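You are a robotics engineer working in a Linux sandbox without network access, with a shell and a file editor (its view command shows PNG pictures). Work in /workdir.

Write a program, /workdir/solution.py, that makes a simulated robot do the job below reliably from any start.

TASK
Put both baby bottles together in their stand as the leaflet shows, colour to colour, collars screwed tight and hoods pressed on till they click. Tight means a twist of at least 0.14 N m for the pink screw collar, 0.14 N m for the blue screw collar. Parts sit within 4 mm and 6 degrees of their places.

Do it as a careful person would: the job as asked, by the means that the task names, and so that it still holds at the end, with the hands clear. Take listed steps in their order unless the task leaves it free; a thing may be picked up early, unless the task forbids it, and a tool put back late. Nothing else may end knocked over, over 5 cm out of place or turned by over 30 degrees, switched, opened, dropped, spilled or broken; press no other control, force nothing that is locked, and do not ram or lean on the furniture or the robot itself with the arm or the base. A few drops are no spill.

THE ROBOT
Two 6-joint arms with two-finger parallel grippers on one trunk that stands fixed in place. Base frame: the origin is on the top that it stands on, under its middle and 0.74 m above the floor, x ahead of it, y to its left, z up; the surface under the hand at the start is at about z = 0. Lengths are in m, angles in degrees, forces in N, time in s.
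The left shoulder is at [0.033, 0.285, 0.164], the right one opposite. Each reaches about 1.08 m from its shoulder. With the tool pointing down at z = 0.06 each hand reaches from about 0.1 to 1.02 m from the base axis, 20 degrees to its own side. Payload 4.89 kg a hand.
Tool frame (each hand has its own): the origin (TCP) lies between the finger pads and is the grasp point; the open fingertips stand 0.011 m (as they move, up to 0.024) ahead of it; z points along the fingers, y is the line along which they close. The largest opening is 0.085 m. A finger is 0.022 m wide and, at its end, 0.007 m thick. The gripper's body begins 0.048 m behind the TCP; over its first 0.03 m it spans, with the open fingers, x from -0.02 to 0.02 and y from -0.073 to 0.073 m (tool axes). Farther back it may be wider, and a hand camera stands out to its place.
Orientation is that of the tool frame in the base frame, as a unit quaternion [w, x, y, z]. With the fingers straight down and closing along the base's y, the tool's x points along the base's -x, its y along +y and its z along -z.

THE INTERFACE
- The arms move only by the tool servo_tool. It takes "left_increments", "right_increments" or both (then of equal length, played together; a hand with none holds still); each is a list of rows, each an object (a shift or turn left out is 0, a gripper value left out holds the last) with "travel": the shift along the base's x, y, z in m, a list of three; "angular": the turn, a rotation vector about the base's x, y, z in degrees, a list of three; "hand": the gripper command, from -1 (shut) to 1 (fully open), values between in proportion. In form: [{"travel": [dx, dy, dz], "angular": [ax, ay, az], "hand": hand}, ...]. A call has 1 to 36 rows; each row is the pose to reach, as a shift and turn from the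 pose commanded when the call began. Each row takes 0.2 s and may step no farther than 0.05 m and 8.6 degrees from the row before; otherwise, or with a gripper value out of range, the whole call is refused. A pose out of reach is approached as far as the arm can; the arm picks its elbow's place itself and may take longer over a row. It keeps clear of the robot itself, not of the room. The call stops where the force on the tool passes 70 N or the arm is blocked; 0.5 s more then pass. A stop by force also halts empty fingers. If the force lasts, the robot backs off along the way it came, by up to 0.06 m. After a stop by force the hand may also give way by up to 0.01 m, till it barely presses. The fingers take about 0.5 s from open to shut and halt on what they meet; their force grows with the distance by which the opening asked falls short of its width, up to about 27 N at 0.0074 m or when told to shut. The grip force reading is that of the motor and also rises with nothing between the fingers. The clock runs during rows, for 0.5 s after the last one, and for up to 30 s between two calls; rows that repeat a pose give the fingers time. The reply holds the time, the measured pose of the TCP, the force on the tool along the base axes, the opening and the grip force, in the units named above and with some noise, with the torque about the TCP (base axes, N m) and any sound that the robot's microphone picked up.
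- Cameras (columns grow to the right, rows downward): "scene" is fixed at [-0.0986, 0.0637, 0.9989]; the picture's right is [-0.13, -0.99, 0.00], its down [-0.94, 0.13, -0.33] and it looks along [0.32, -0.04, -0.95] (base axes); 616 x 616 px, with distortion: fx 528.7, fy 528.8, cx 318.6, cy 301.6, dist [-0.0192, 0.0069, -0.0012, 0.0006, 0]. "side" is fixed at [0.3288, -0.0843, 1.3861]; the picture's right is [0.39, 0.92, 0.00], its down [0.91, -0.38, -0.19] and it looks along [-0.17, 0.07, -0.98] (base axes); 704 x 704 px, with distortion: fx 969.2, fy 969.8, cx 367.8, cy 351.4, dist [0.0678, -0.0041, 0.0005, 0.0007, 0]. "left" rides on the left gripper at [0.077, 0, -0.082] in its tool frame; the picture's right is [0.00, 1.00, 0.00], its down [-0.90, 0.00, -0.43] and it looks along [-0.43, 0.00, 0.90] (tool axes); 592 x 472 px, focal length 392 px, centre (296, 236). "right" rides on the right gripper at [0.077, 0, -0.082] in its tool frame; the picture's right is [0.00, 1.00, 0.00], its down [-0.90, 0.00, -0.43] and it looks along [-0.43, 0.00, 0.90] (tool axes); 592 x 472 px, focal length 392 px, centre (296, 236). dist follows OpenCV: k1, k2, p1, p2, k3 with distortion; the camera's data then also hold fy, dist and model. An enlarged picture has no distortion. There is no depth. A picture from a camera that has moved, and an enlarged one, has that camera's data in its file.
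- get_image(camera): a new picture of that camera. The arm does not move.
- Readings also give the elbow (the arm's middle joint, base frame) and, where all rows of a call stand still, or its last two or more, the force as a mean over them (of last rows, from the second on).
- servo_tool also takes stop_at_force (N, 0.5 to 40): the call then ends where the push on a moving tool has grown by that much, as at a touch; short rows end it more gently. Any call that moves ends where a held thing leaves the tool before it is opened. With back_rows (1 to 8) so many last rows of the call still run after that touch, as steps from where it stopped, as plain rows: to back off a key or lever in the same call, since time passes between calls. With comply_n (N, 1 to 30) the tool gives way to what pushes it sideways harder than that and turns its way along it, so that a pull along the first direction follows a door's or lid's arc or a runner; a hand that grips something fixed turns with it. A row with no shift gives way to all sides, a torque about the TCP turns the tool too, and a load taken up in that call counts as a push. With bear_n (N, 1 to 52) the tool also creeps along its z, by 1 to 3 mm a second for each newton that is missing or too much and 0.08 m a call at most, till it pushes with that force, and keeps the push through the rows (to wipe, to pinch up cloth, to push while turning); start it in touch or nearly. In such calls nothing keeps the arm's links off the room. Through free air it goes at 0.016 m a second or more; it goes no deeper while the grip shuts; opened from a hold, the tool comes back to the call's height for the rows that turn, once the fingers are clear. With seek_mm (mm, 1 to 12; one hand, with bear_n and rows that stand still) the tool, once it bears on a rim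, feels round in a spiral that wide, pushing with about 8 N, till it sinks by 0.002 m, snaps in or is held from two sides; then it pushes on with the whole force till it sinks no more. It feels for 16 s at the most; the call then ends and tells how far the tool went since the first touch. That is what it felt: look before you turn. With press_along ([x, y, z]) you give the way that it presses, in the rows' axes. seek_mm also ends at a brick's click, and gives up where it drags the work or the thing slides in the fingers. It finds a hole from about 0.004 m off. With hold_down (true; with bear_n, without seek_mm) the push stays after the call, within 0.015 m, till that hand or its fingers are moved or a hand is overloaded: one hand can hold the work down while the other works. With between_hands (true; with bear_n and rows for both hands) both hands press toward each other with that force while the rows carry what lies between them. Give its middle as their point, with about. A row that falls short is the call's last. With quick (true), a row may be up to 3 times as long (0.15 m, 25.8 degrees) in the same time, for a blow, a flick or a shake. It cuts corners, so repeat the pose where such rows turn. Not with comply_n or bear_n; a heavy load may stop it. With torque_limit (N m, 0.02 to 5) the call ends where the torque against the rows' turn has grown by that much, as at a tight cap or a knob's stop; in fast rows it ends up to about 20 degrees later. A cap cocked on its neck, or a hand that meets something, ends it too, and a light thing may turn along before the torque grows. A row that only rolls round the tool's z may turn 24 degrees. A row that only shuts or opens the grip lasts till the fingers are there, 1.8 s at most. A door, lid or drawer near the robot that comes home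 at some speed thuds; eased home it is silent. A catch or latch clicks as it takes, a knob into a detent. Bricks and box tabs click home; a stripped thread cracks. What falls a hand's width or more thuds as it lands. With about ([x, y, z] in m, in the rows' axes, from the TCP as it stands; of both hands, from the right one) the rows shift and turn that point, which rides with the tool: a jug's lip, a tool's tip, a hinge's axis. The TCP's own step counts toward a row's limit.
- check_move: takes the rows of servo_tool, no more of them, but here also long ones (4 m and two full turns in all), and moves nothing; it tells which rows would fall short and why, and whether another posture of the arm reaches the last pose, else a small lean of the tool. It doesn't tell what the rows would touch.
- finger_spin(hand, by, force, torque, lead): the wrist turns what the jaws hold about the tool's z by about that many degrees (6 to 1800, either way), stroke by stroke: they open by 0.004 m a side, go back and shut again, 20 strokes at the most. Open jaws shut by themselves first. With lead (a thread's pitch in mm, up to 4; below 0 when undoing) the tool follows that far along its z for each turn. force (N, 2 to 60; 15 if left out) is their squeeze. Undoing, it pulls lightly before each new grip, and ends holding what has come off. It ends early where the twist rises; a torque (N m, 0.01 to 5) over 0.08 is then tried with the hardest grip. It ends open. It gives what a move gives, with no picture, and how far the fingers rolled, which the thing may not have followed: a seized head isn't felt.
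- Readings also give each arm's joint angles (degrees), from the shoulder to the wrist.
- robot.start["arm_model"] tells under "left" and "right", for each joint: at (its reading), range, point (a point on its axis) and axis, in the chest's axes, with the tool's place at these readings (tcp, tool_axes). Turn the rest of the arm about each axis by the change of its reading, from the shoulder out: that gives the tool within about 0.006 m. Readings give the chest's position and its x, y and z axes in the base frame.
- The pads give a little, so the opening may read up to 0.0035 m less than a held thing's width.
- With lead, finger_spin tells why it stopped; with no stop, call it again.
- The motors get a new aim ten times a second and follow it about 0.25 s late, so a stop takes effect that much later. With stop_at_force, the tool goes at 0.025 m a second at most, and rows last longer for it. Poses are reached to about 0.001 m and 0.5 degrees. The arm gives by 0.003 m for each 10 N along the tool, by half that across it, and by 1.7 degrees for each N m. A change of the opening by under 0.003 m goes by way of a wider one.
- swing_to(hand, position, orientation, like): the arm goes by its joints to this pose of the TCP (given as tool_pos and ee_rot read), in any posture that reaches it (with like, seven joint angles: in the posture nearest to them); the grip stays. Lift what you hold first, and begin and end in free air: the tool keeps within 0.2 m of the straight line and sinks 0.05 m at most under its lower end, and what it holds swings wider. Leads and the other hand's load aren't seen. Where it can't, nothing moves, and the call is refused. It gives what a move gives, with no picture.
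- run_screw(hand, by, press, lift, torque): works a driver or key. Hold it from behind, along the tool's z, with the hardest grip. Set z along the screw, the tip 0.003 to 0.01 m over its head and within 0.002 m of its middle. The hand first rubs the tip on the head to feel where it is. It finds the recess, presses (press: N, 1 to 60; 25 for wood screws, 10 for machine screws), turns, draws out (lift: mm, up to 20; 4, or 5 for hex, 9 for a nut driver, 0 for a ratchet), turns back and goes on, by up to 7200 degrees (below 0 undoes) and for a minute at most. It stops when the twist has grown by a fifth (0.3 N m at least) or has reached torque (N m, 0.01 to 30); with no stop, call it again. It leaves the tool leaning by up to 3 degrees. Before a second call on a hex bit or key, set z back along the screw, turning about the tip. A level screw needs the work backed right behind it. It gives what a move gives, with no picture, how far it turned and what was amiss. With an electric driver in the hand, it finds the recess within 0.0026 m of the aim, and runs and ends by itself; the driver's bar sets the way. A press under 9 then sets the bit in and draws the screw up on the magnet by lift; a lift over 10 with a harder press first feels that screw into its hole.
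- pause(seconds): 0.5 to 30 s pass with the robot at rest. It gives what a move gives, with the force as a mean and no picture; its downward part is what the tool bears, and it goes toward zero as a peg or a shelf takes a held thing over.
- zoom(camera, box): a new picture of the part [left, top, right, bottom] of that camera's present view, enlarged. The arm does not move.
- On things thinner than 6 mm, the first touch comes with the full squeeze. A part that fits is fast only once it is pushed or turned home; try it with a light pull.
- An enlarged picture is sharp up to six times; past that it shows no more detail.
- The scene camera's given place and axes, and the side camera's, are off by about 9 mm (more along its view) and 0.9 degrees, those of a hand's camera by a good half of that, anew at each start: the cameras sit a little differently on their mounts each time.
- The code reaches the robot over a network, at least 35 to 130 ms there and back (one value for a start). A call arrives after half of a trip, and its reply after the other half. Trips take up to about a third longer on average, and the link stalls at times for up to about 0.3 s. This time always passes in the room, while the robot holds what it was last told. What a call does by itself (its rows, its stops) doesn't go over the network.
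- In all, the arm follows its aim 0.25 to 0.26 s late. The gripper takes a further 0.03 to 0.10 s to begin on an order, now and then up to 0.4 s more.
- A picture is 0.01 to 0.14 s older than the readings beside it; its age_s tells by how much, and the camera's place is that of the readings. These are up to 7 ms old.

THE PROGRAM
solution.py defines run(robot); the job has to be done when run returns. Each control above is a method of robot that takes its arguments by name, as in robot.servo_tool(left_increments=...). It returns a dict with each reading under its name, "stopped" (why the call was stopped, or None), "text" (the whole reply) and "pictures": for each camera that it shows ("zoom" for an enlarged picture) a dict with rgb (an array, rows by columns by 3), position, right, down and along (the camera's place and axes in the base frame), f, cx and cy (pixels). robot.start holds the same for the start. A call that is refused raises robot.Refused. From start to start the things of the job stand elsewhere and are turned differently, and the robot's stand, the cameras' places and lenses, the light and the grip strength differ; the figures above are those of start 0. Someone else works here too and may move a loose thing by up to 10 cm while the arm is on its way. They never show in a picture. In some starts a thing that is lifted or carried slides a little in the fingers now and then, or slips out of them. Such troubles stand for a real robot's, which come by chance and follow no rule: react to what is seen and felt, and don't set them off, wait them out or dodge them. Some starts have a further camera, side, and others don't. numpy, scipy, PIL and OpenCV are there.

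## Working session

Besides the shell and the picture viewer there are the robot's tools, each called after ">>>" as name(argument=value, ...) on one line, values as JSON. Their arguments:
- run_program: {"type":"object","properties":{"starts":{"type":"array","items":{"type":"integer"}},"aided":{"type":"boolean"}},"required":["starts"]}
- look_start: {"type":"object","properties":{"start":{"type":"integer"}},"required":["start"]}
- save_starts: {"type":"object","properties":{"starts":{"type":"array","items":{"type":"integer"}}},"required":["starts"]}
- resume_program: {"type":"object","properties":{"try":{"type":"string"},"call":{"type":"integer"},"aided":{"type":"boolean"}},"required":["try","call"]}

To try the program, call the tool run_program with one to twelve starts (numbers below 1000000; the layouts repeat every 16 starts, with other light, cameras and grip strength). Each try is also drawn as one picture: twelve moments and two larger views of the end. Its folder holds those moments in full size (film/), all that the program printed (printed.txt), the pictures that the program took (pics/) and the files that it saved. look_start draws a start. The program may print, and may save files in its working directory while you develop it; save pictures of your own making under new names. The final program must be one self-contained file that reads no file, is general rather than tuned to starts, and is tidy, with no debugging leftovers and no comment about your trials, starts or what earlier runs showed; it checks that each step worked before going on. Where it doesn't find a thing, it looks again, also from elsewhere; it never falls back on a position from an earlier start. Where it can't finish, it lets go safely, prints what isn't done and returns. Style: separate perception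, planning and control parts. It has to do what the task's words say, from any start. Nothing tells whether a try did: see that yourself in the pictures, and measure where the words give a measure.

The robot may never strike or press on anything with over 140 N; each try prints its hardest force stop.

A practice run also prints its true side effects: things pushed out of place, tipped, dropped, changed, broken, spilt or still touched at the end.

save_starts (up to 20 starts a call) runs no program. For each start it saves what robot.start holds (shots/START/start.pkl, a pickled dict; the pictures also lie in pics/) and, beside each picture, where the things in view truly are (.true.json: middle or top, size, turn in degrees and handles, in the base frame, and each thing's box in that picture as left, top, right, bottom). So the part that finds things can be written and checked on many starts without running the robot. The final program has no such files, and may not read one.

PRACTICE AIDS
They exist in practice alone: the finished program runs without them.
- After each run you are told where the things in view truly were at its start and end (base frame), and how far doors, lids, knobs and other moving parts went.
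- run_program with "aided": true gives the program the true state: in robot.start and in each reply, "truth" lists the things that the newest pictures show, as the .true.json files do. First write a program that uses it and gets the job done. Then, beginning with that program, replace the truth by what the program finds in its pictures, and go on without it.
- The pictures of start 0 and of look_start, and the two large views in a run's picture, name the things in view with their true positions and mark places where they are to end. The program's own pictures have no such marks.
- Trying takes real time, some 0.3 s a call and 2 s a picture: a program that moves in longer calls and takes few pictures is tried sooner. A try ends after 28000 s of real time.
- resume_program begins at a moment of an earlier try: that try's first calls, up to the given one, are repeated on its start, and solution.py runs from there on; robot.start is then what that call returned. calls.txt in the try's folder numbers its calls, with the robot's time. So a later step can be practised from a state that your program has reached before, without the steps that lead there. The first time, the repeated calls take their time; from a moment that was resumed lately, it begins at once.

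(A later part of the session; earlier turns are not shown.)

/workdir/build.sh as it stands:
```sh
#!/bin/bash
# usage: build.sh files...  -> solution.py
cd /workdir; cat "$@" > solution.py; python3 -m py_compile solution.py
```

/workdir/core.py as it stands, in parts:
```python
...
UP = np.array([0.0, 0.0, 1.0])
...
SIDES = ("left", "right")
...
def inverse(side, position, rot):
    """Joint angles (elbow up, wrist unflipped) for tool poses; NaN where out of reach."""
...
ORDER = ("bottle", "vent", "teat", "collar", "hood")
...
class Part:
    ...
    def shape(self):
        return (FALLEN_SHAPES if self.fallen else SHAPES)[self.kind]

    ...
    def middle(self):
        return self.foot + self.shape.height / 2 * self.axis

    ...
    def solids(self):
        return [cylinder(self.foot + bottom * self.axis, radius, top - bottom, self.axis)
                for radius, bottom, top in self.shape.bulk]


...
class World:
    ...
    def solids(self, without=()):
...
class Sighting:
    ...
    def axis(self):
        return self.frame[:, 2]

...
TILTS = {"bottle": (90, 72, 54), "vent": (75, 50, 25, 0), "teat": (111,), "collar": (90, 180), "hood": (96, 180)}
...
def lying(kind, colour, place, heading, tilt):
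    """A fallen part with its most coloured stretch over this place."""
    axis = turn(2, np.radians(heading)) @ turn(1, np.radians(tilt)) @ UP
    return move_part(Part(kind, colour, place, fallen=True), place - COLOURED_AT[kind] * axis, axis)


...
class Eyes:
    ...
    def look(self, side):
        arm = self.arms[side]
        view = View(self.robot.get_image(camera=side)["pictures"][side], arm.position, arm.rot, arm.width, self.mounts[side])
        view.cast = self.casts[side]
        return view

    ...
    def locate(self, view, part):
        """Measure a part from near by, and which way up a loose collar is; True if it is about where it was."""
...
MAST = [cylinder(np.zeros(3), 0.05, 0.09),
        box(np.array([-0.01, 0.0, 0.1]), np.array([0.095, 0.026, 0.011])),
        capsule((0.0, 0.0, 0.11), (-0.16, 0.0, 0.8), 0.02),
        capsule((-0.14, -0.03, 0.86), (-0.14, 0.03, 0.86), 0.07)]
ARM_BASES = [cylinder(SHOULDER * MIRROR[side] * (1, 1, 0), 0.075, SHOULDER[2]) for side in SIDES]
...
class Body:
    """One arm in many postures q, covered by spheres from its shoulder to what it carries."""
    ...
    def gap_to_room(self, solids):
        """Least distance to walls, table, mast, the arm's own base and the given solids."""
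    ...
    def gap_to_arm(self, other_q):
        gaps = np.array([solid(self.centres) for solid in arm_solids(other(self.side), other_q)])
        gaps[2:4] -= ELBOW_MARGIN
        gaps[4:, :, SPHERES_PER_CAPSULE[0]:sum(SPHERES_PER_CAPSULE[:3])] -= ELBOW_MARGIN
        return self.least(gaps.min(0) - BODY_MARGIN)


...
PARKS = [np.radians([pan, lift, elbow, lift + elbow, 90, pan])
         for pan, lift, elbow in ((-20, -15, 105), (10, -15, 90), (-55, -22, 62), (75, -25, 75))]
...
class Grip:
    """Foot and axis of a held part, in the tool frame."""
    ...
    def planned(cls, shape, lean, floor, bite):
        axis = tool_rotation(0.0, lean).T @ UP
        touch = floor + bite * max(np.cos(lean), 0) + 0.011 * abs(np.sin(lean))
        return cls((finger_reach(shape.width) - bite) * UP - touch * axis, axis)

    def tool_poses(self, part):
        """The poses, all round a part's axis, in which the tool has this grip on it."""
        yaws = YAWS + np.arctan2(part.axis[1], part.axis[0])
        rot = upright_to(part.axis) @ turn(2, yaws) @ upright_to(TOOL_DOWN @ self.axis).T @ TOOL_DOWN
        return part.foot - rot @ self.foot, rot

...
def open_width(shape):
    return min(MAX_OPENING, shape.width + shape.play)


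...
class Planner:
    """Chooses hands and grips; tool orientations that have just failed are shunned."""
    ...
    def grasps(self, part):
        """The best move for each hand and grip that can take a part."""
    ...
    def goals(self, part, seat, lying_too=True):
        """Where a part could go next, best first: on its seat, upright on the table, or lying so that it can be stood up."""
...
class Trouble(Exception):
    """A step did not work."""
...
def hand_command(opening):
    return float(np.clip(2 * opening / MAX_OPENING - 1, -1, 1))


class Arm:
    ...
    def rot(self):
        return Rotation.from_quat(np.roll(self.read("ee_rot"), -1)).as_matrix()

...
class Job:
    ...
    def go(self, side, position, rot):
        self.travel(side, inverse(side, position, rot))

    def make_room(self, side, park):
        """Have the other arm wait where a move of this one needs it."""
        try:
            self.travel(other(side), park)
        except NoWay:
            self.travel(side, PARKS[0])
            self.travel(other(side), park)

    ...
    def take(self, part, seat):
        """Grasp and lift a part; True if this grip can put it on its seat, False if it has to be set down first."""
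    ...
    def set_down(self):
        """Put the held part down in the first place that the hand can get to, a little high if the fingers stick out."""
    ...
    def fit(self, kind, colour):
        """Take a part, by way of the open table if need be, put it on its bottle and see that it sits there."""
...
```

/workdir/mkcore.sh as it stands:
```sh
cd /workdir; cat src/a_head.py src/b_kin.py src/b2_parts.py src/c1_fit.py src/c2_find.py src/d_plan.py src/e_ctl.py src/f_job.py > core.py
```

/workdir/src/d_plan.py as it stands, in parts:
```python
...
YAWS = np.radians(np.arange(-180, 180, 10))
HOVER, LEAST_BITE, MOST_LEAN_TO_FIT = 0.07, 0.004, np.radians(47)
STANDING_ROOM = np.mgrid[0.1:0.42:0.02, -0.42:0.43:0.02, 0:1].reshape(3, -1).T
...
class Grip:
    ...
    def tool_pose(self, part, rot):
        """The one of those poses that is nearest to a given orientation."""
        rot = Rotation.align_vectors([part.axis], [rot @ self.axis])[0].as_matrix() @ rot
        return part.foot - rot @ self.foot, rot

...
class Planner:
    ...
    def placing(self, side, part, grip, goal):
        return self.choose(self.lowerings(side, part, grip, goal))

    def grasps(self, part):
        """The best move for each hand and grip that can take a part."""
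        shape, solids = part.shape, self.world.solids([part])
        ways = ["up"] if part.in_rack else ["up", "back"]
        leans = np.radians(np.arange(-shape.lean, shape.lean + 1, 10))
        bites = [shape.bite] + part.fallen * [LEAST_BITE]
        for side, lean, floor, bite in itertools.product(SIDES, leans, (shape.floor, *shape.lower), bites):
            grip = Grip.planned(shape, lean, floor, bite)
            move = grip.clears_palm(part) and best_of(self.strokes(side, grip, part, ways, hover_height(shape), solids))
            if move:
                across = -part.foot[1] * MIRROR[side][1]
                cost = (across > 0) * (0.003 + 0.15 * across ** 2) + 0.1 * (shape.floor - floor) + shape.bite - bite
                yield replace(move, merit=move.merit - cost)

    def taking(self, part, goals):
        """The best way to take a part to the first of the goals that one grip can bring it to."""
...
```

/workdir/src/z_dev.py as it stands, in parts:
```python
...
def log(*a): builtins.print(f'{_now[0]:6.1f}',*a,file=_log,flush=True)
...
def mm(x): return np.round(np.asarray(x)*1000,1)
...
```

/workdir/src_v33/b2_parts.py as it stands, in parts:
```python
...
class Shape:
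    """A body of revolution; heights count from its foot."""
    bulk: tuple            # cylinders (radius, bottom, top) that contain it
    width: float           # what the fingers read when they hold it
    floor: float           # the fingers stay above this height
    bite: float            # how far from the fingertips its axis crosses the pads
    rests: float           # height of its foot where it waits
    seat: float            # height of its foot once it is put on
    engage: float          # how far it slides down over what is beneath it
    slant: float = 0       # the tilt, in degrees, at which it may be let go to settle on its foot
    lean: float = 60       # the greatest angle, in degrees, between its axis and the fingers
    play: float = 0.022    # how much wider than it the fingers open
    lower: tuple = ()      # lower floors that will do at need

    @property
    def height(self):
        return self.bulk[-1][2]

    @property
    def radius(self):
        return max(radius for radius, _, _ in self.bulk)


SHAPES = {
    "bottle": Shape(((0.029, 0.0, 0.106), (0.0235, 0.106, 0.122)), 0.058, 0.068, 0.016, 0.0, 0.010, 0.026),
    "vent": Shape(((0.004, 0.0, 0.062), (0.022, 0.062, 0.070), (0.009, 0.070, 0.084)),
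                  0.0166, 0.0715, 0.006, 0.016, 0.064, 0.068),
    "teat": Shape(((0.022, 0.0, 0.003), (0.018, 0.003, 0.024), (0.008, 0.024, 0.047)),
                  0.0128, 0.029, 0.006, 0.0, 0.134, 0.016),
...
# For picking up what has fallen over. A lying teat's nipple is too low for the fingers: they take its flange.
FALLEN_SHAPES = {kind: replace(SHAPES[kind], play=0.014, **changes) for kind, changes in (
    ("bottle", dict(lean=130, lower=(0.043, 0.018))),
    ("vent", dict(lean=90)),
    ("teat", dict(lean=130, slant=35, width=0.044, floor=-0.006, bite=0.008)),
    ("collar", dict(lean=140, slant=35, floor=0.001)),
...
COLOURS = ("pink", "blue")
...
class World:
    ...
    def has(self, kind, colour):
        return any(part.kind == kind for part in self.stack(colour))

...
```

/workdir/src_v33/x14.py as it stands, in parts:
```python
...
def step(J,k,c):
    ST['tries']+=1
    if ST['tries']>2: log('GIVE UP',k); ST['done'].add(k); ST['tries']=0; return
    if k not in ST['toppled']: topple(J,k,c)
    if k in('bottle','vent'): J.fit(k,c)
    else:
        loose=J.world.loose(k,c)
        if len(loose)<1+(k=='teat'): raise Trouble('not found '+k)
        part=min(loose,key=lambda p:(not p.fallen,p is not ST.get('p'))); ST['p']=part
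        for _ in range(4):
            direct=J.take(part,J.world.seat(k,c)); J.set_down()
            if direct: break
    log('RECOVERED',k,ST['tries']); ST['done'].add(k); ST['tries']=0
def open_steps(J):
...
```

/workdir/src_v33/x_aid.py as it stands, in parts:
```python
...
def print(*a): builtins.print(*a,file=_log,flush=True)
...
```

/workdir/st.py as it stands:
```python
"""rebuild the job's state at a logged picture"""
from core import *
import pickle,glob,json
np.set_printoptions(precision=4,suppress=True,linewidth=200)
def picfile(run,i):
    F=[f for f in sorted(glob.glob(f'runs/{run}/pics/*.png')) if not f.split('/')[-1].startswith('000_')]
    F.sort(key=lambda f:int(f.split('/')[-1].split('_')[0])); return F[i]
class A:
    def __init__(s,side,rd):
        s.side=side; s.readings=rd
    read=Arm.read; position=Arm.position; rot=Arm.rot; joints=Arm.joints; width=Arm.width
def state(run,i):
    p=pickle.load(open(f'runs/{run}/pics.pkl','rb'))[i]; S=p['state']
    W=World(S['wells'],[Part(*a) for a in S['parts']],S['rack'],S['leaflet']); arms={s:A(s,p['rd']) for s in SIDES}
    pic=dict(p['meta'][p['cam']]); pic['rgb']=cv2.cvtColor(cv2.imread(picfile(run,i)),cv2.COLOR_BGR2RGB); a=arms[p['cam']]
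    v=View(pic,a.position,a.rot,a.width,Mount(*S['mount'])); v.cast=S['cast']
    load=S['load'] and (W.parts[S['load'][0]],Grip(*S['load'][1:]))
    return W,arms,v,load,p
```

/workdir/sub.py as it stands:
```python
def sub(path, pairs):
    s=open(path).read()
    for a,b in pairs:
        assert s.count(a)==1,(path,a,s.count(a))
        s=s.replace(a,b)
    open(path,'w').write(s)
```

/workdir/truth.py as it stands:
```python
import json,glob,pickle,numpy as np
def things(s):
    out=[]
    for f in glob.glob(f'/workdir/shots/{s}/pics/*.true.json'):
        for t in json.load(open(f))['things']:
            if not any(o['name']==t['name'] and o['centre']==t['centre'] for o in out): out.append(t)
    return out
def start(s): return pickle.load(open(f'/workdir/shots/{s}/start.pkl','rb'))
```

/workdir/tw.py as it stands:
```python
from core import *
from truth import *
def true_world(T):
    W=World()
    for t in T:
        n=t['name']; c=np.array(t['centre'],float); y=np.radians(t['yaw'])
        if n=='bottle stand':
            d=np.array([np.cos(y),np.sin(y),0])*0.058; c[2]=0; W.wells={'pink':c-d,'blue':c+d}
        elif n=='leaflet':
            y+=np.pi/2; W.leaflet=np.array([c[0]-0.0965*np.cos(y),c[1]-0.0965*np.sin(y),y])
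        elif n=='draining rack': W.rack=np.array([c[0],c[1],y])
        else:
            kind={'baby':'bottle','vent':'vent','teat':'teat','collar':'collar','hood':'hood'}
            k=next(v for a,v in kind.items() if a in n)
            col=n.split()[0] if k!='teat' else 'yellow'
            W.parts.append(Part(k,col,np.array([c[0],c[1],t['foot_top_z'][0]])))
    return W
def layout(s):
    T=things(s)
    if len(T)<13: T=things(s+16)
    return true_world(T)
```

```bash
cd /workdir && grep -B6 "slipped" runs/032_start19/log.txt | cut -c1-170; grep -B6 "slipped" runs/032_start23/log.txt | cut -c1-170; echo; grep -l "slipped" runs/0[23]*/log.txt | tr '\n' ' '; echo; for f in $(grep -l "slipped" runs/02[3-9]*/log.txt runs/03*/log.txt); do echo $f; grep -B7 "slipped" $f | grep -E "TAKE|slipped|JUMP" | cut -c1-140; done | head -90
```

```text
 138.4 TAKE 66 pink collar [  2.  105.9  13. ] left to lying [ 32.  160.6] lean 40 tool 40 merit 4.9
 182.4    locate 21 pink collar True 0.56/1.00 [  2.2 106.    0. ] err [ 0.2 -0.   0. ] tilt 0.0(0)
 183.8    locate 22 pink collar True 0.49/1.00 [  1.5 106.    0. ] err [-0.5 -0.   0. ] tilt 0.0(0)
 190.5    hand 23 0.89 [-0.4 -0.3  1.2] err [-0.1 -0.5 -0.5] tilt 0.6(0) w 54.7
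 194.3   # 78 stopped in row 16 (left hand): the held thing left the tool; the commanded pose is now the measured one
 194.3   JUMP 78 pink screw collar [-0.036, 0.129, 0.074] -> [0.054, 0.199, 0.013] tilt 180 hand dist 0.11
 194.3 TROUBLE 78 the pink collar slipped out of the fingers
 319.7 TAKE 132 blue hood [ 241.5 -365.2   25.5] right to lying [ 223.  -370.9] lean 40 tool 40 merit 0.8
 361.2    locate 43 blue hood True 0.68/1.00 [ 240.4 -365.3    0. ] err [-0.6 -0.3 -0.5] tilt 0.0(0)
 362.5    locate 44 blue hood True 0.66/1.00 [ 240.1 -365.7    0. ] err [-0.9 -0.7 -0.5] tilt 0.0(0)
 370.4    hand 45 0.74 [ 0.4  0.3 -1.5] err [ 0.5 -0.  -0.1] tilt 0.5(0) w 54.6
 376.8   # 144 heard: thud / stopped in row 13 (right hand): the held thing left the tool; the commanded pose is now the measured one
 376.8   JUMP 144 blue bottle hood [0.241, -0.367, 0.114] -> [0.235, -0.399, 0.026] tilt 180 hand dist 0.14
 376.8 TROUBLE 144 the blue hood slipped out of the fingers

runs/020_start34/log.txt runs/022_start50/log.txt runs/022_start51/log.txt runs/022_start52/log.txt runs/022_start53/log.txt runs/022_start54/log.txt runs/022_start55/log.txt runs/023_start56/log.txt runs/023_start57/log.txt runs/023_start58/log.txt runs/023_start59/log.txt runs/023_start60/log.txt runs/023_start61/log.txt runs/023_start62/log.txt runs/023_start63/log.txt runs/028_start19/log.txt runs/028_start21/log.txt runs/028_start23/log.txt runs/028_start25/log.txt runs/029_start84/log.txt runs/032_start19/log.txt runs/032_start23/log.txt runs/035_start108/log.txt 
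runs/023_start56/log.txt
  53.6 TAKE 29 pink bottle [ 0.2666 -0.248   0.    ] right yaw 10 lean 0 merit 19.8
  83.2   JUMP 40 pink baby bottle [0.276, -0.246, 0.157] -> [0.302, -0.242, 0.061] tilt 0 hand dist 0.13
  86.1 TROUBLE 42 the pink bottle slipped out of the fingers
 212.9 TAKE 100 green vent [0.3013 0.1095 0.016 ] left yaw -30 lean 0 merit 17.7
 227.3   JUMP 111 green vent tube [0.244, 0.089, 0.153] -> [0.244, 0.089, 0.042] tilt 0 hand dist 0.16
 230.0 TROUBLE 113 the green vent slipped out of the fingers
runs/023_start57/log.txt
  86.2   JUMP 41 pink bottle hood [0.176, -0.193, 0.026] -> [0.114, -0.239, 0.026] tilt 0 hand dist 0.24
  86.2   JUMP 41 pink baby bottle [0.259, -0.143, 0.159] -> [0.167, -0.182, 0.046] tilt 71 hand dist 0.18
  87.8   JUMP 42 pink baby bottle [0.167, -0.182, 0.046] -> [0.14, -0.118, 0.029] tilt 90 hand dist 0.20
  89.4 TROUBLE 43 the pink bottle slipped out of the fingers
runs/023_start58/log.txt
 146.0   JUMP 57 pink bottle hood [0.158, -0.237, 0.026] -> [0.099, -0.279, 0.026] tilt 0 hand dist 0.31
 146.0   JUMP 57 pink baby bottle [0.327, -0.158, 0.157] -> [0.221, -0.171, 0.029] tilt 90 hand dist 0.19
 147.5   JUMP 58 pink baby bottle [0.221, -0.171, 0.029] -> [0.237, -0.222, 0.029] tilt 90 hand dist 0.19
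 148.9 TROUBLE 59 the pink bottle slipped out of the fingers
runs/023_start59/log.txt
  58.5 TAKE 31 pink bottle [ 0.2449 -0.2482  0.    ] right yaw 50 lean 0 merit 19.6
  90.4   JUMP 42 pink baby bottle [0.25, -0.24, 0.157] -> [0.267, -0.222, 0.061] tilt 1 hand dist 0.13
  93.5 TROUBLE 44 the pink bottle slipped out of the fingers
 226.7 TAKE 113 green vent [0.3348 0.1794 0.016 ] left yaw -20 lean 0 merit 17.8
 242.6   JUMP 125 green vent tube [0.279, 0.2, 0.154] -> [0.279, 0.2, 0.043] tilt 1 hand dist 0.16
 245.4 TROUBLE 127 the green vent slipped out of the fingers
runs/023_start60/log.txt
  56.1 TAKE 30 pink bottle [ 0.3044 -0.224   0.    ] right yaw 50 lean 0 merit 19.7
  86.6   JUMP 41 pink baby bottle [0.298, -0.232, 0.158] -> [0.223, -0.323, 0.03] tilt 89 hand dist 0.20
  89.7 TROUBLE 43 the pink bottle slipped out of the fingers
runs/023_start61/log.txt
  57.8 TAKE 30 pink bottle [ 0.2574 -0.2423  0.    ] right yaw 10 lean 0 merit 19.7
  88.7   JUMP 41 pink baby bottle [0.268, -0.241, 0.156] -> [0.323, -0.2, 0.063] tilt 43 hand dist 0.14
  90.3   JUMP 42 pink baby bottle [0.323, -0.2, 0.063] -> [0.262, -0.136, 0.029] tilt 90 hand dist 0.19
  91.8 TROUBLE 43 the pink bottle slipped out of the fingers
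runs/023_start62/log.txt
  56.4 TAKE 30 pink bottle [ 0.2688 -0.2029  0.    ] right yaw 20 lean 0 merit 20.0
  85.9   JUMP 41 pink baby bottle [0.282, -0.201, 0.159] -> [0.349, -0.146, 0.055] tilt 59 hand dist 0.16
  87.4   JUMP 42 pink baby bottle [0.349, -0.146, 0.055] -> [0.313, -0.086, 0.029] tilt 90 hand dist 0.20
  88.8 TROUBLE 43 the pink bottle slipped out of the fingers
runs/023_start63/log.txt
  58.0 TAKE 31 pink bottle [ 0.2248 -0.1752  0.    ] right yaw 30 lean 0 merit 20.0
  87.6   JUMP 42 blue screw collar [0.106, -0.177, 0.013] -> [0.103, -0.174, 0.013] tilt 0 hand dist 0.21
  87.6   JUMP 42 pink baby bottle [0.215, -0.181, 0.158] -> [0.116, -0.234, 0.029] tilt 90 hand dist 0.20
  90.7 TROUBLE 44 the pink bottle slipped out of the fingers
runs/028_start19/log.txt
 438.9 TAKE 178 green vent* [336.8 420.   14.8] left to blue [ 176.  -110.4] lean 40 tool 35 merit 12.0
 457.9   JUMP 189 green vent tube [0.336, 0.416, 0.11] -> [0.311, 0.367, 0.015] tilt 75 hand dist 0.20
 457.9 TROUBLE 189 the green vent slipped out of the fingers
runs/028_start21/log.txt
 365.5 TAKE 149 blue hood* [ 200.2 -397.5   27.6] right to upright [ 240. -380.] lean -70 tool 42 merit 8.2
 421.5   JUMP 162 blue bottle hood [0.232, -0.376, 0.109] -> [0.151, -0.499, 0.026] tilt 97 hand dist 0.16
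 421.5 TROUBLE 162 the blue hood slipped out of the fingers
runs/028_start23/log.txt
  55.5 TAKE 30 pink bottle [ 212.5 -238.9   61. ] left to lying [ 219.  -239.1] lean -60 tool 60 merit -4.6
  97.2   JUMP 44 pink bottle hood [0.07, -0.242, 0.026] -> [0.064, -0.242, 0.026] tilt 0 hand dist 0.16
  97.2   JUMP 44 pink baby bottle [0.217, -0.275, 0.134] -> [0.17, -0.212, 0.029] tilt 90 hand dist 0.10
  97.2 TROUBLE 44 the pink bottle slipped out of the fingers
runs/028_start25/log.txt
 406.2 TAKE 148 green vent* [296.8 400.   14.8] left to pink [121.6  81.5] lean 40 tool 39 merit 9.5
 428.8   JUMP 157 green vent tube [0.296, 0.4, 0.022] -> [0.289, 0.405, 0.015] tilt 75 hand dist 0.13
 428.8 TROUBLE 157 the green vent slipped out of the fingers
runs/029_start84/log.txt
 326.0 TAKE 185 blue collar [  60.9 -259.3   13. ] right to blue [152.  -61.5] lean 20 tool 20 merit 13.9
 351.7   JUMP 198 blue screw collar [0.061, -0.26, 0.09] -> [0.063, -0.177, 0.013] tilt 180 hand dist 0.25
 351.7 TROUBLE 198 the blue collar slipped out of the fingers
runs/032_start19/log.txt
 138.4 TAKE 66 pink collar [  2.  105.9  13. ] left to lying [ 32.  160.6] lean 40 tool 40 merit 4.9
 194.3   JUMP 78 pink screw collar [-0.036, 0.129, 0.074] -> [0.054, 0.199, 0.013] tilt 180 hand dist 0.11
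 194.3 TROUBLE 78 the pink collar slipped out of the fingers
runs/032_start23/log.txt
 319.7 TAKE 132 blue hood [ 241.5 -365.2   25.5] right to lying [ 223.  -370.9] lean 40 tool 40 merit 0.8
 376.8   JUMP 144 blue bottle hood [0.241, -0.367, 0.114] -> [0.235, -0.399, 0.026] tilt 180 hand dist 0.14
 376.8 TROUBLE 144 the blue hood slipped out of the fingers
runs/035_start108/log.txt
 196.7 TAKE 105 yellow teat [148.  302.2  23.5] left to pink [177.1  43.2] lean 20 tool 20 merit 14.7
 217.7   JUMP 117 bottle teat [0.161, 0.282, 0.097] -> [0.188, 0.308, 0.012] tilt 110 hand dist 0.18
 217.7 TROUBLE 117 the yellow teat slipped out of the fingers
 320.1 TAKE 155 yellow teat* [250.7 420.   13. ] left to upright [240. 420.] lean 70 tool 41 merit 9.0
 355.6   JUMP 168 bottle teat [0.252, 0.419, 0.106] -> [0.256, 0.45, 0.012] tilt 110 hand dist 0.11
 355.6 TROUBLE 168 the yellow teat slipped out of the fingers
 481.7 TAKE 219 yellow teat* [250.7 420.   13. ] left to upright [240. 420.] lean 70 tool 41 merit 8.8
 516.3   JUMP 232 bottle teat [0.251, 0.419, 0.106] -> [0.156, 0.43, 0.013] tilt 110 hand dist 0.14
 516.3 TROUBLE 232 the yellow teat slipped out of the fingers
```

```bash
cd /workdir && cat > t14.py <<'EOF'
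from st import *
import time
run='035_start108'
P=pickle.load(open(f'runs/{run}/pics.pkl','rb'))
i=max(j for j,p in enumerate(P) if p['cam'] in SIDES)
W,arms,v,load,p=state(run,i)
teat=[x for x in W.parts if x.fallen][0]; print(teat.foot,teat.axis)
PL=Planner(W,arms)
G=list(PL.grasps(teat)); print(len(G))
for g in G: print(g.side,np.degrees(np.arctan2(-g.grip.axis[0],-g.grip.axis[2])).round(),np.degrees(np.arccos(-g.rot[2,2])).round(),round(g.merit*1000,1))
# what limits
for side in SIDES:
  for lean in range(-130,131,20):
    grip=Grip.planned(teat.shape,np.radians(lean),teat.shape.floor,teat.shape.bite); pos,rot=grip.tool_poses(teat)
    q=inverse(side,pos,rot); b=Body(side,q,open_width(teat.shape)); room=b.gap_to_room(W.solids([teat]))
    arm=np.max([b.gap_to_arm(pk) for pk in PARKS],0); k=np.argmax(np.minimum(room,arm))
    print(side,lean,b.valid.sum(),'%.3f %.3f'%(room[k],arm[k]),np.degrees(q[k]).round())
EOF
python3 t14.py
```

```text
[0.1706 0.4134 0.0214] [-0.6468  0.6832 -0.339 ]
0
left -130 22 -0.004 0.322 [-31. -22. 157. 106. 107.  91.]
left -110 20 -0.010 0.387 [-50.  -7. 151.  99. 101.  71.]
left -90 16 -0.012 0.430 [-69.  -4. 152.  96.  97.  59.]
left -70 14 -0.035 0.525 [-87.   5. 153.  95.  96.  51.]
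left -50 13 -0.048 0.545 [-110.   11.  156.   97.   98.   37.]
left -30 14 -0.061 0.562 [-138.   26.  160.  104.  105.   17.]
left -10 20 -0.076 0.582 [-164.   57.  156.  111.  115.  -23.]
left 10 20 -0.099 0.582 [-164.   57.  156.  111.  115.  157.]
left 30 15 -0.068 0.569 [-132.   28.  157.  102.  103. -153.]
left 50 13 -0.048 0.545 [-110.   11.  156.   97.   98. -143.]
left 70 14 -0.023 0.451 [ -94.   -7.  157.   95.   96. -137.]
left 90 16 -0.012 0.430 [ -69.   -4.  152.   96.   97. -121.]
left 110 19 -0.010 0.387 [ -50.   -7.  151.   99.  101. -109.]
left 130 20 -0.004 0.322 [-31. -22. 157. 106. 107. -89.]
right -130 22 0.004 -0.004 [ 68.  51.  66. 126.  72. -64.]
right -110 17 0.005 -0.016 [ 71.  73.  16.  73.  80. -57.]
right -90 13 -0.052 -0.051 [ 78.  71.  22.  82. 106. -53.]
right -70 2 -0.068 -0.090 [ 85.  73.  27.  86. 133. -43.]
right -50 0 -1.000 -1.000 [nan nan nan nan nan nan]
right -30 0 -1.000 -1.000 [nan nan nan nan nan nan]
right -10 0 -1.000 -1.000 [nan nan nan nan nan nan]
right 10 0 -1.000 -1.000 [nan nan nan nan nan nan]
right 30 0 -1.000 -1.000 [nan nan nan nan nan nan]
right 50 0 -1.000 -1.000 [nan nan nan nan nan nan]
right 70 2 -0.068 -0.090 [ 85.  73.  27.  86. 133. 137.]
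right 90 13 -0.052 -0.051 [ 78.  71.  22.  82. 106. 127.]
right 110 17 0.005 -0.016 [ 71.  73.  16.  73.  80. 123.]
right 130 22 0.037 -0.004 [ 67.  55.  59. 114.  68. 119.]
```

```bash
cd /workdir && python3 - <<'EOF'
from sub import sub
sub('src/b2_parts.py',[
("""    lower: tuple = ()      # lower floors that will do at need
""","""    lower: tuple = ()      # lower floors that will do at need
    shallower: tuple = ()  # smaller bites that will do at need
"""),
("""replace(SHAPES[kind], play=0.014, **changes)""","""replace(SHAPES[kind], play=0.014, **{"shallower": (0.004,), **changes})"""),
("""dict(lean=130, slant=35, width=0.044, floor=-0.006, bite=0.008)""","""dict(lean=130, slant=42, width=0.044, floor=-0.011, bite=0.012, shallower=(0.009,))"""),
])
sub('src/d_plan.py',[
("""HOVER, LEAST_BITE, MOST_LEAN_TO_FIT = 0.07, 0.004, np.radians(47)""","""HOVER, MOST_LEAN_TO_FIT = 0.07, np.radians(47)"""),
("""        bites = [shape.bite] + part.fallen * [LEAST_BITE]
        for side, lean, floor, bite in itertools.product(SIDES, leans, (shape.floor, *shape.lower), bites):
""","""        floors, bites = (shape.floor, *shape.lower), (shape.bite, *shape.shallower)
        for side, lean, floor, bite in itertools.product(SIDES, leans, floors, bites):
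"""),
])
EOF
sh mkcore.sh; cat tfall.py; cat > src/x16.py <<'EOF'

# practice harness: let each kind fall while it is carried, and let the job recover it
_rng=np.random.default_rng()
_c=COLOURS[_rng.integers(2)]
PLAN=[('bottle',COLOURS[1-COLOURS.index(_c)]),('bottle',_c),('vent',_c),('teat',_c),('collar',COLOURS[_rng.integers(2)]),('hood',COLOURS[_rng.integers(2)])]
ST=dict(dropped={PLAN[0]},tries=0,done=set())
def drop(J,k,c):
    seat=J.world.seat(k,c); part=min(J.world.loose(k,c),key=lambda p:_rng.random())
    J.take(part,seat); arm=J.load.arm
    move=J.planner.placing(arm.side,part,J.load.grip,seat); J.make_room(arm.side,move.park)
    play=arm.play
    def p(rows,**o):
        n=int(_rng.integers(len(rows)-1)); rows=[dict(r) for r in rows[:n+4]]
        for r in rows[n:]: r['hand']=hand_command(min(0.085,part.shape.width+0.03))
        del arm.play
        out=play(rows,**o); play([{}]*8)
        J.load=None; J.world.parts.remove(part); arm.in_the_clear=arm.aim,arm.aim_rot
        ST['dropped'].add((k,c)); ST['tries']=0; log('DROPPED',part.name,n,mm(arm.position))
        raise Trouble('dropped')
    arm.play=p
    J.go(arm.side,J.load.grip.tool_pose(seat,move.rot)[0]+(part.shape.engage+0.035)*UP,move.rot)
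def step(J,k,c):
    ST['tries']+=1
    if ST['tries']>3: log('GIVE UP',k); ST['done'].add((k,c)); ST['tries']=0; return
    if (k,c) not in ST['dropped']: drop(J,k,c)
    if k in('bottle','vent'):
        if not J.world.has(k,c): J.fit(k,c)
    else:
        loose=J.world.loose(k,c)
        if len(loose)<1+(k=='teat'): raise Trouble('not found '+k)
        part=min(loose,key=lambda p:(not p.fallen,p is not ST.get('p'))); ST['p']=part
        for _ in range(4):
            if not part.fallen and J.planner.taking(part,[J.world.seat(k,c)]): break
            J.take(part,J.world.seat(k,c)); arm=J.load.arm; J.set_down()
            if not part.fallen and not J.eyes.locate(J.eyes.look(arm.side),part): raise Trouble('harness: not standing')
    log('RECOVERED',k,ST['tries']); ST['done'].add((k,c)); ST['tries']=0
def open_steps(J):
    return [(k,partial(step,J,k,c)) for k,c in PLAN if (k,c) not in ST['done'] and (k!='vent' or J.world.has('bottle',c))][:1]
Job.open_steps=open_steps
_stock=Job.take_stock
Job.take_stock=lambda J,views=(),least_rounds=1:_stock(J,views,max(1,least_rounds-1))
EOF
```

```text
from tst import *
import core
KIND={'baby':'bottle','vent':'vent','teat':'teat','collar':'collar','hood':'hood'}
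def kind(n): return next((v for a,v in KIND.items() if a in n),None)
def test(run,G):
    V=[view_of(p) for p in G]; W=world_of(G[0]['state']); T=G[-1]['truth']; t0=time.process_time()
    stacked=[p for p in W.parts if p.well]
    wanted=[(k,OWN_COLOUR.get(k,c)) for k in ORDER for c in COLOURS if not W.has(k,c)]
    S=[]; cf=core.confirm
    def spy(v,g,o): r=cf(v,g,o); S.append((r,g)); return r
    core.confirm=spy; F=find_parts(V,wanted,World(W.wells,stacked,None,W.leaflet),True); core.confirm=cf
    def err(f):
        t=min((t for t in T if kind(t['name'])==f.kind and (f.colour not in COLOURS or f.colour in t['name'])),key=lambda t:np.linalg.norm(t['centre']-f.middle)); return 1000*np.linalg.norm(t['centre']-f.middle),t['tilt']
    d=lambda r,g:f"{g.name}{'*' if g.fallen else ''} {r:.2f} e{err(g)[0]:.0f}"
    print(run[5:],G[0]['n'],len(F),'/',len(wanted),'%.0fs'%(time.process_time()-t0),[d(r,g) for r,g in S if g in F and (g.fallen or err(g)[0]>4 or r<0.5)],'| rivals',[d(r,g) for r,g in sorted(S,key=lambda x:-x[0]) if g not in F and (err(g)[0]>6 or g.fallen!=(err(g)[1]>30))][:3],flush=True)
if __name__=='__main__':
    for run in sys.argv[1:]:
        A=list(surveys(load(run)))[1:]
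        for G in A[-2:]: test(run,G[:6])
```

```bash
cd /workdir && cat > t15.py <<'EOF'
import sys,importlib,time
import numpy as np
M=importlib.import_module(sys.argv[1]); sys.modules['core']=M
from tw import *
class FA: joints=PARKS[0]
rng=np.random.default_rng(1); kind=sys.argv[2]; res=[]
for n in range(int(sys.argv[3])):
    W=layout(int(rng.integers(16))); 
    for k in ORDER[:ORDER.index(kind)]:
        for c in COLOURS:
            W.parts.remove(W.loose(k,c)[0]); W.parts.append(W.seat(k,c))
    c=COLOURS[rng.integers(2)]; old=W.loose(kind,c)[0]; W.parts.remove(old)
    while True:
        t=rng.uniform(); place=(old.foot*(1-t)+W.wells[c]*t)*(1,1,0)+np.r_[rng.normal(size=2)*0.05,0]
        p=lying(kind,old.colour,place,rng.uniform(0,360),TILTS[kind][0]); pts=p.foot+np.linspace(0,p.shape.height,6)[:,None]*p.axis
        if pts[:,0].min()>-0.05 and min(f(pts).min() for f in W.solids()+MAST+ARM_BASES)>p.shape.radius: break
    W.parts.append(p); PL=Planner(W,{s:FA for s in SIDES}); t0=time.process_time()
    m=PL.taking(p,PL.goals(p,W.seat(kind,c)))
    r='none' if not m else 'seat' if m.goal.well else 'lying' if m.goal.fallen else 'upright'
    res.append(r); print(r,np.round(p.middle[:2],2),m and '%.0f %.0f'%(np.degrees(np.arctan2(-m.grip.axis[0],-m.grip.axis[2])),1000*m.merit),'%.0fs'%(time.process_time()-t0),end=' | ',flush=True)
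import collections; print('\n',collections.Counter(res))
EOF
(OMP_NUM_THREADS=1 python3 t15.py sol_v33 teat 24 > /tmp/a.txt &  OMP_NUM_THREADS=1 python3 t15.py core teat 24 > /tmp/b.txt; wait); cat /tmp/a.txt /tmp/b.txt
```

```text
upright [0.03 0.13] -90 -1 5s | lying [0.09 0.25] 100 2 10s | none [0.08 0.06] None 4s | lying [0.05 0.08] 130 14 13s | none [0.22 0.12] None 4s | lying [-0.03  0.28] -120 -1 8s | lying [0.07 0.29] 120 7 10s | lying [0.11 0.07] -110 -4 12s | upright [0.11 0.15] 80 6 7s | upright [0.04 0.11] -90 4 5s | lying [-0.02  0.31] 120 -2 9s | lying [0.16 0.12] 100 -4 10s | none [-0.01  0.33] None 3s | upright [0.02 0.13] 70 9 7s | upright [-0.01  0.22] -80 9 5s | upright [-0.01  0.21] -80 9 6s | lying [0.01 0.25] 110 4 9s | upright [0.16 0.24] -90 4 5s | upright [0.06 0.14] -80 7 7s | upright [0.09 0.19] -90 4 6s | upright [0.08 0.1 ] -90 -7 6s | upright [0.14 0.16] 80 3 5s | upright [0.29 0.02] 80 -3 5s | upright [0.09 0.2 ] 80 -14 4s | 
 Counter({'upright': 13, 'lying': 8, 'none': 3})
upright [0.03 0.13] -90 6 5s | lying [0.09 0.25] 100 2 10s | none [0.08 0.06] None 4s | lying [0.05 0.08] 120 15 12s | none [0.22 0.12] None 4s | lying [-0.03  0.28] -120 -1 8s | upright [0.07 0.29] -100 -12 4s | lying [0.11 0.07] -130 -3 12s | upright [0.11 0.15] -90 3 7s | upright [0.04 0.11] -90 2 5s | lying [-0.02  0.31] 120 -2 8s | none [0.16 0.12] None 4s | none [-0.01  0.33] None 3s | upright [0.02 0.13] -80 12 7s | upright [-0.01  0.22] -80 11 5s | upright [-0.01  0.21] -80 10 5s | lying [0.01 0.25] 110 2 9s | upright [0.16 0.24] -90 0 3s | upright [0.06 0.14] -90 7 7s | upright [0.09 0.19] -90 7 5s | upright [0.08 0.1 ] -90 3 5s | upright [0.14 0.16] 80 -1 5s | upright [0.29 0.02] 80 2 6s | none [0.09 0.2 ] None 3s | 
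 Counter({'upright': 13, 'lying': 6, 'none': 5})
```

```bash
cd /workdir && ./build.sh core.py src/z_dev.py src/x16.py
```

```text
(no output)
```

>>> run_program(starts=[16,17,18,20,22,24,26,27], aided=true)

```text
start 16: the program ran to its end; ended at 2268 s after 710 calls; force stops 0; side effects: none; picture: runs/036_start16/film.png
truly, at the start (base frame, m): bottle stand middle [0.138, -0.039, 0.018], turned -92.0 degrees; pink baby bottle middle [0.231, -0.214, 0.061], turned -66.0 degrees; green vent tube middle [0.267, 0.249, 0.058], turned -98.0 degrees; bottle teat middle [0.009, 0.212, 0.024], turned -121.0 degrees; blue baby bottle middle [0.259, 0.091, 0.061], turned -78.0 degrees; green vent tube middle [0.256, 0.174, 0.058], turned -98.0 degrees; bottle teat middle [0.085, 0.199, 0.024], turned -88.0 degrees; pink screw collar middle [0.1, 0.121, 0.013], turned -85.0 degrees; pink bottle hood middle [0.113, -0.205, 0.026], turned -116.0 degrees; blue screw collar middle [0.006, -0.166, 0.013], turned -107.0 degrees; blue bottle hood middle [0.329, -0.222, 0.026], turned -83.0 degrees; leaflet middle [0.439, 0.058, 0.133], turned -84.0 degrees; draining rack middle [0.261, 0.212, 0.039], turned -98.0 degrees
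truly, at the end (base frame, m): bottle stand middle [0.138, -0.039, 0.018], turned -92.0 degrees; pink baby bottle middle [0.14, 0.02, 0.071], turned -55.0 degrees; green vent tube middle [0.267, 0.249, 0.058], turned -98.0 degrees; bottle teat middle [0.004, 0.185, 0.024], turned -126.0 degrees; blue baby bottle middle [0.048, -0.165, 0.029], turned -8.0 degrees; green vent tube middle [0.256, 0.174, 0.058], turned -98.0 degrees; bottle teat middle [0.085, 0.199, 0.024], turned -88.0 degrees; pink screw collar middle [0.1, 0.121, 0.013], turned -85.0 degrees; pink bottle hood middle [0.151, -0.041, 0.063], turned -179.0 degrees; blue screw collar middle [-0.006, -0.138, 0.013], turned -140.0 degrees; blue bottle hood middle [0.329, -0.222, 0.026], turned -83.0 degrees; draining rack middle [0.261, 0.212, 0.039], turned -98.0 degrees; leaflet middle [0.439, 0.058, 0.133], turned -84.0 degrees

start 17: the program ran to its end; ended at 721 s after 319 calls; force stops 0; side effects: none; picture: runs/036_start17/film.png
truly, at the start (base frame, m): bottle stand middle [0.158, -0.066, 0.018], turned -119.0 degrees; pink baby bottle middle [0.238, -0.247, 0.061], turned -64.0 degrees; green vent tube middle [0.298, 0.287, 0.058], turned -78.0 degrees; bottle teat middle [0.079, 0.304, 0.024], turned -76.0 degrees; blue baby bottle middle [0.2, 0.15, 0.061], turned -61.0 degrees; green vent tube middle [0.313, 0.212, 0.058], turned -78.0 degrees; bottle teat middle [0.151, 0.278, 0.024], turned -66.0 degrees; pink screw collar middle [0.106, 0.176, 0.013], turned -78.0 degrees; pink bottle hood middle [0.041, -0.246, 0.026], turned -80.0 degrees; blue screw collar middle [0.006, -0.125, 0.013], turned -117.0 degrees; blue bottle hood middle [0.211, -0.372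, 0.026], turned -114.0 degrees; leaflet middle [0.438, -0.068, 0.133], turned -79.0 degrees; draining rack middle [0.305, 0.249, 0.039], turned -78.0 degrees
truly, at the end (base frame, m): bottle stand middle [0.158, -0.066, 0.018], turned -119.0 degrees; pink baby bottle middle [0.188, -0.016, 0.071], turned -71.0 degrees; green vent tube middle [0.187, -0.016, 0.106], turned -5.0 degrees; bottle teat middle [0.256, 0.416, 0.024], turned 126.0 degrees; blue baby bottle middle [0.129, -0.118, 0.071], turned -81.0 degrees; green vent tube middle [0.313, 0.212, 0.058], turned -78.0 degrees; bottle teat middle [0.151, 0.278, 0.024], turned -66.0 degrees; pink screw collar middle [0.107, 0.173, 0.013], turned -80.0 degrees; pink bottle hood middle [0.039, -0.202, 0.026], turned -97.0 degrees; blue screw collar middle [-0.014, -0.079, 0.013], turned -62.0 degrees; blue bottle hood middle [0.211, -0.372, 0.026], turned -114.0 degrees; draining rack middle [0.305, 0.249, 0.039], turned -78.0 degrees; leaflet middle [0.438, -0.068, 0.133], turned -79.0 degrees

start 18: the program ran to its end; ended at 1852 s after 618 calls; force stops 0; side effects: none; picture: runs/036_start18/film.png
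truly, at the start (base frame, m): bottle stand middle [0.157, -0.064, 0.018], turned -82.0 degrees; pink baby bottle middle [0.28, -0.186, 0.061], turned -111.0 degrees; green vent tube middle [0.304, 0.304, 0.058], turned -87.0 degrees; bottle teat middle [0.061, 0.227, 0.024], turned -127.0 degrees; blue baby bottle middle [0.219, 0.139, 0.061], turned -102.0 degrees; green vent tube middle [0.308, 0.228, 0.058], turned -87.0 degrees; bottle teat middle [0.208, 0.26, 0.024], turned -120.0 degrees; pink screw collar middle [0.035, 0.146, 0.013], turned -80.0 degrees; pink bottle hood middle [0.143, -0.233, 0.026], turned -96.0 degrees; blue screw collar middle [0.031, -0.165, 0.013], turned -122.0 degrees; blue bottle hood middle [0.172, -0.317, 0.026], turned -59.0 degrees; leaflet middle [0.453, -0.047, 0.133], turned -92.0 degrees; draining rack middle [0.306, 0.266, 0.039], turned -87.0 degrees
truly, at the end (base frame, m): bottle stand middle [0.157, -0.064, 0.018], turned -82.0 degrees; pink baby bottle middle [0.148, -0.007, 0.071], turned -121.0 degrees; green vent tube middle [0.165, -0.122, 0.106], turned -125.0 degrees; bottle teat middle [0.061, 0.227, 0.024], turned -127.0 degrees; blue baby bottle middle [0.165, -0.121, 0.071], turned 24.0 degrees; green vent tube middle [0.308, 0.228, 0.058], turned -87.0 degrees; bottle teat middle [0.198, -0.082, 0.06], turned -49.0 degrees; pink screw collar middle [0.035, 0.146, 0.013], turned -80.0 degrees; pink bottle hood middle [0.141, -0.231, 0.026], turned -94.0 degrees; blue screw collar middle [0.068, -0.147, 0.013], turned -138.0 degrees; blue bottle hood middle [0.266, -0.324, 0.026], turned -5.0 degrees; draining rack middle [0.306, 0.266, 0.039], turned -87.0 degrees

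start 20: the program ran to its end; ended at 2079 s after 690 calls; force stops 0; side effects: feed teat pink on the floor; picture: runs/036_start20/film.png
truly, at the start (base frame, m): bottle stand middle [0.165, -0.005, 0.018], turned -103.0 degrees; pink baby bottle middle [0.174, -0.209, 0.061], turned -52.0 degrees; green vent tube middle [0.244, 0.323, 0.058], turned -66.0 degrees; bottle teat middle [0.034, 0.301, 0.024], turned -123.0 degrees; blue baby bottle middle [0.149, 0.177, 0.061], turned -99.0 degrees; green vent tube middle [0.275, 0.254, 0.058], turned -66.0 degrees; bottle teat middle [0.15, 0.309, 0.024], turned -108.0 degrees; pink screw collar middle [0.031, 0.158, 0.013], turned -97.0 degrees; pink bottle hood middle [0.172, -0.332, 0.026], turned -72.0 degrees; blue screw collar middle [0.061, -0.259, 0.013], turned -116.0 degrees; blue bottle hood middle [0.296, -0.31, 0.026], turned -93.0 degrees; leaflet middle [0.474, -0.153, 0.133], turned -84.0 degrees; draining rack middle [0.26, 0.288, 0.039], turned -66.0 degrees
truly, at the end (base frame, m): bottle stand middle [0.165, -0.005, 0.018], turned -103.0 degrees; pink baby bottle middle [0.178, 0.052, 0.071], turned 28.0 degrees; green vent tube middle [0.152, -0.062, 0.106], turned -57.0 degrees; bottle teat middle [-0.518, 0.517, -0.728], turned 123.0 degrees; blue baby bottle middle [0.151, -0.061, 0.071], turned 149.0 degrees; green vent tube middle [0.275, 0.254, 0.058], turned -66.0 degrees; bottle teat middle [0.15, 0.309, 0.024], turned -108.0 degrees; pink screw collar middle [0.106, 0.203, 0.013], turned -15.0 degrees; pink bottle hood middle [0.249, -0.132, 0.026], turned -113.0 degrees; blue screw collar middle [0.061, -0.259, 0.013], turned -116.0 degrees; blue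 bottle hood middle [0.296, -0.31, 0.026], turned -93.0 degrees; leaflet middle [0.474, -0.153, 0.133], turned -84.0 degrees; draining rack middle [0.26, 0.288, 0.039], turned -66.0 degrees

start 22: the program ran to its end; ended at 1325 s after 521 calls; force stops 0; side effects: none; picture: runs/036_start22/film.png
truly, at the start (base frame, m): bottle stand middle [0.178, -0.058, 0.018], turned -99.0 degrees; pink baby bottle middle [0.353, -0.211, 0.061], turned -103.0 degrees; green vent tube middle [0.303, 0.207, 0.058], turned -78.0 degrees; bottle teat middle [-0.005, 0.266, 0.024], turned -61.0 degrees; blue baby bottle middle [0.186, 0.184, 0.061], turned -129.0 degrees; green vent tube middle [0.318, 0.132, 0.058], turned -78.0 degrees; bottle teat middle [0.21, 0.276, 0.024], turned -105.0 degrees; pink screw collar middle [0.055, 0.099, 0.013], turned -111.0 degrees; pink bottle hood middle [0.098, -0.257, 0.026], turned -107.0 degrees; blue screw collar middle [0.031, -0.098, 0.013], turned -101.0 degrees; blue bottle hood middle [0.248, -0.281, 0.026], turned -63.0 degrees; leaflet middle [0.478, 0.085, 0.133], turned -90.0 degrees; draining rack middle [0.311, 0.17, 0.039], turned -78.0 degrees
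truly, at the end (base frame, m): bottle stand middle [0.178, -0.058, 0.018], turned -99.0 degrees; pink baby bottle middle [0.187, 0.0, 0.071], turned 16.0 degrees; green vent tube middle [0.303, 0.207, 0.058], turned -78.0 degrees; bottle teat middle [0.105, 0.217, 0.024], turned 126.0 degrees; blue baby bottle middle [0.17, -0.115, 0.071], turned -158.0 degrees; green vent tube middle [0.351, 0.005, 0.015], turned 141.0 degrees; bottle teat middle [0.21, 0.276, 0.024], turned -105.0 degrees; pink screw collar middle [0.254, 0.393, 0.013], turned 145.0 degrees; pink bottle hood middle [0.058, -0.055, 0.026], turned -113.0 degrees; blue screw collar middle [0.029, -0.102, 0.013], turned -100.0 degrees; blue bottle hood middle [0.248, -0.281, 0.026], turned -63.0 degrees; leaflet middle [0.478, 0.085, 0.133], turned -90.0 degrees; draining rack middle [0.311, 0.17, 0.039], turned -78.0 degrees

start 24: the program ran to its end; ended at 1836 s after 545 calls; force stops 0; side effects: none; picture: runs/036_start24/film.png
truly, at the start (base frame, m): bottle stand middle [0.201, -0.061, 0.018], turned -90.0 degrees; pink baby bottle middle [0.266, -0.248, 0.061], turned -95.0 degrees; green vent tube middle [0.276, 0.181, 0.058], turned -70.0 degrees; bottle teat middle [-0.016, 0.268, 0.024], turned -66.0 degrees; blue baby bottle middle [0.098, 0.079, 0.061], turned -111.0 degrees; green vent tube middle [0.302, 0.109, 0.058], turned -70.0 degrees; bottle teat middle [0.164, 0.302, 0.024], turned -76.0 degrees; pink screw collar middle [0.118, 0.17, 0.013], turned -95.0 degrees; pink bottle hood middle [0.156, -0.316, 0.026], turned -89.0 degrees; blue screw collar middle [0.019, -0.262, 0.013], turned -84.0 degrees; blue bottle hood middle [0.387, -0.249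, 0.026], turned -90.0 degrees; leaflet middle [0.482, 0.054, 0.133], turned -84.0 degrees; draining rack middle [0.289, 0.145, 0.039], turned -70.0 degrees
truly, at the end (base frame, m): bottle stand middle [0.201, -0.061, 0.018], turned -90.0 degrees; pink baby bottle middle [0.202, -0.002, 0.071], turned -35.0 degrees; green vent tube middle [0.276, 0.181, 0.058], turned -70.0 degrees; bottle teat middle [-0.054, 0.267, 0.012], turned 134.0 degrees; blue baby bottle middle [0.177, -0.071, 0.097], turned -102.0 degrees; green vent tube middle [0.302, 0.109, 0.058], turned -70.0 degrees; bottle teat middle [0.164, 0.302, 0.024], turned -76.0 degrees; pink screw collar middle [0.152, 0.114, 0.013], turned -95.0 degrees; pink bottle hood middle [0.2, -0.207, 0.026], turned -50.0 degrees; blue screw collar middle [0.019, -0.262, 0.013], turned -84.0 degrees; blue bottle hood middle [0.387, -0.249, 0.026], turned -90.0 degrees; draining rack middle [0.289, 0.145, 0.039], turned -70.0 degrees; leaflet middle [0.482, 0.054, 0.133], turned -84.0 degrees

start 26: the program ran to its end; ended at 1110 s after 476 calls; force stops 0; side effects: none; picture: runs/036_start26/film.png
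truly, at the start (base frame, m): bottle stand middle [0.141, -0.061, 0.018], turned -108.0 degrees; pink baby bottle middle [0.337, -0.155, 0.061], turned -91.0 degrees; green vent tube middle [0.306, 0.274, 0.058], turned -110.0 degrees; bottle teat middle [0.017, 0.224, 0.024], turned -69.0 degrees; blue baby bottle middle [0.279, 0.06, 0.061], turned -54.0 degrees; green vent tube middle [0.28, 0.203, 0.058], turned -110.0 degrees; bottle teat middle [0.149, 0.214, 0.024], turned -116.0 degrees; pink screw collar middle [0.158, 0.116, 0.013], turned -124.0 degrees; pink bottle hood middle [0.158, -0.237, 0.026], turned -77.0 degrees; blue screw collar middle [0.004, -0.248, 0.013], turned -103.0 degrees; blue bottle hood middle [0.247, -0.396, 0.026], turned -84.0 degrees; leaflet middle [0.491, -0.032, 0.133], turned -91.0 degrees; draining rack middle [0.293, 0.239, 0.039], turned -110.0 degrees
truly, at the end (base frame, m): bottle stand middle [0.141, -0.061, 0.018], turned -108.0 degrees; pink baby bottle middle [0.159, -0.006, 0.071], turned -88.0 degrees; green vent tube middle [0.306, 0.274, 0.058], turned -110.0 degrees; bottle teat middle [0.263, 0.422, 0.024], turned -72.0 degrees; blue baby bottle middle [0.122, -0.115, 0.071], turned 35.0 degrees; green vent tube middle [0.122, -0.115, 0.106], turned -87.0 degrees; bottle teat middle [0.149, 0.215, 0.024], turned -115.0 degrees; pink screw collar middle [0.233, 0.21, 0.016], turned 80.0 degrees; pink bottle hood middle [0.287, -0.201, 0.026], turned -128.0 degrees; blue screw collar middle [0.004, -0.248, 0.013], turned -103.0 degrees; blue bottle hood middle [0.247, -0.396, 0.026], turned -84.0 degrees; draining rack middle [0.293, 0.239, 0.039], turned -110.0 degrees

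start 27: the program ran to its end; ended at 1903 s after 632 calls; force stops 0; side effects: none; picture: runs/036_start27/film.png
truly, at the start (base frame, m): bottle stand middle [0.175, -0.023, 0.018], turned -68.0 degrees; pink baby bottle middle [0.245, -0.248, 0.061], turned -86.0 degrees; green vent tube middle [0.362, 0.25, 0.058], turned -111.0 degrees; bottle teat middle [0.064, 0.265, 0.024], turned -61.0 degrees; blue baby bottle middle [0.205, 0.175, 0.061], turned -123.0 degrees; green vent tube middle [0.335, 0.179, 0.058], turned -111.0 degrees; bottle teat middle [0.238, 0.276, 0.024], turned -70.0 degrees; pink screw collar middle [0.025, 0.169, 0.013], turned -87.0 degrees; pink bottle hood middle [0.17, -0.363, 0.026], turned -87.0 degrees; blue screw collar middle [0.113, -0.24, 0.013], turned -114.0 degrees; blue bottle hood middle [0.245, -0.336, 0.026], turned -92.0 degrees; leaflet middle [0.412, -0.133, 0.133], turned -92.0 degrees; draining rack middle [0.349, 0.215, 0.039], turned -111.0 degrees
truly, at the end (base frame, m): bottle stand middle [0.175, -0.023, 0.018], turned -68.0 degrees; pink baby bottle middle [0.153, 0.032, 0.071], turned -106.0 degrees; green vent tube middle [0.362, 0.25, 0.058], turned -111.0 degrees; bottle teat middle [0.064, 0.265, 0.024], turned -61.0 degrees; blue baby bottle middle [0.19, -0.045, 0.077], turned -151.0 degrees; green vent tube middle [0.335, 0.179, 0.058], turned -111.0 degrees; bottle teat middle [0.197, 0.235, 0.024], turned -107.0 degrees; pink screw collar middle [0.025, 0.169, 0.013], turned -87.0 degrees; pink bottle hood middle [0.17, -0.363, 0.026], turned -87.0 degrees; blue screw collar middle [0.169, -0.228, 0.013], turned 73.0 degrees; blue bottle hood middle [0.245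, -0.336, 0.026], turned -92.0 degrees; draining rack middle [0.349, 0.215, 0.039], turned -111.0 degrees; leaflet middle [0.412, -0.133, 0.133], turned -92.0 degrees
```

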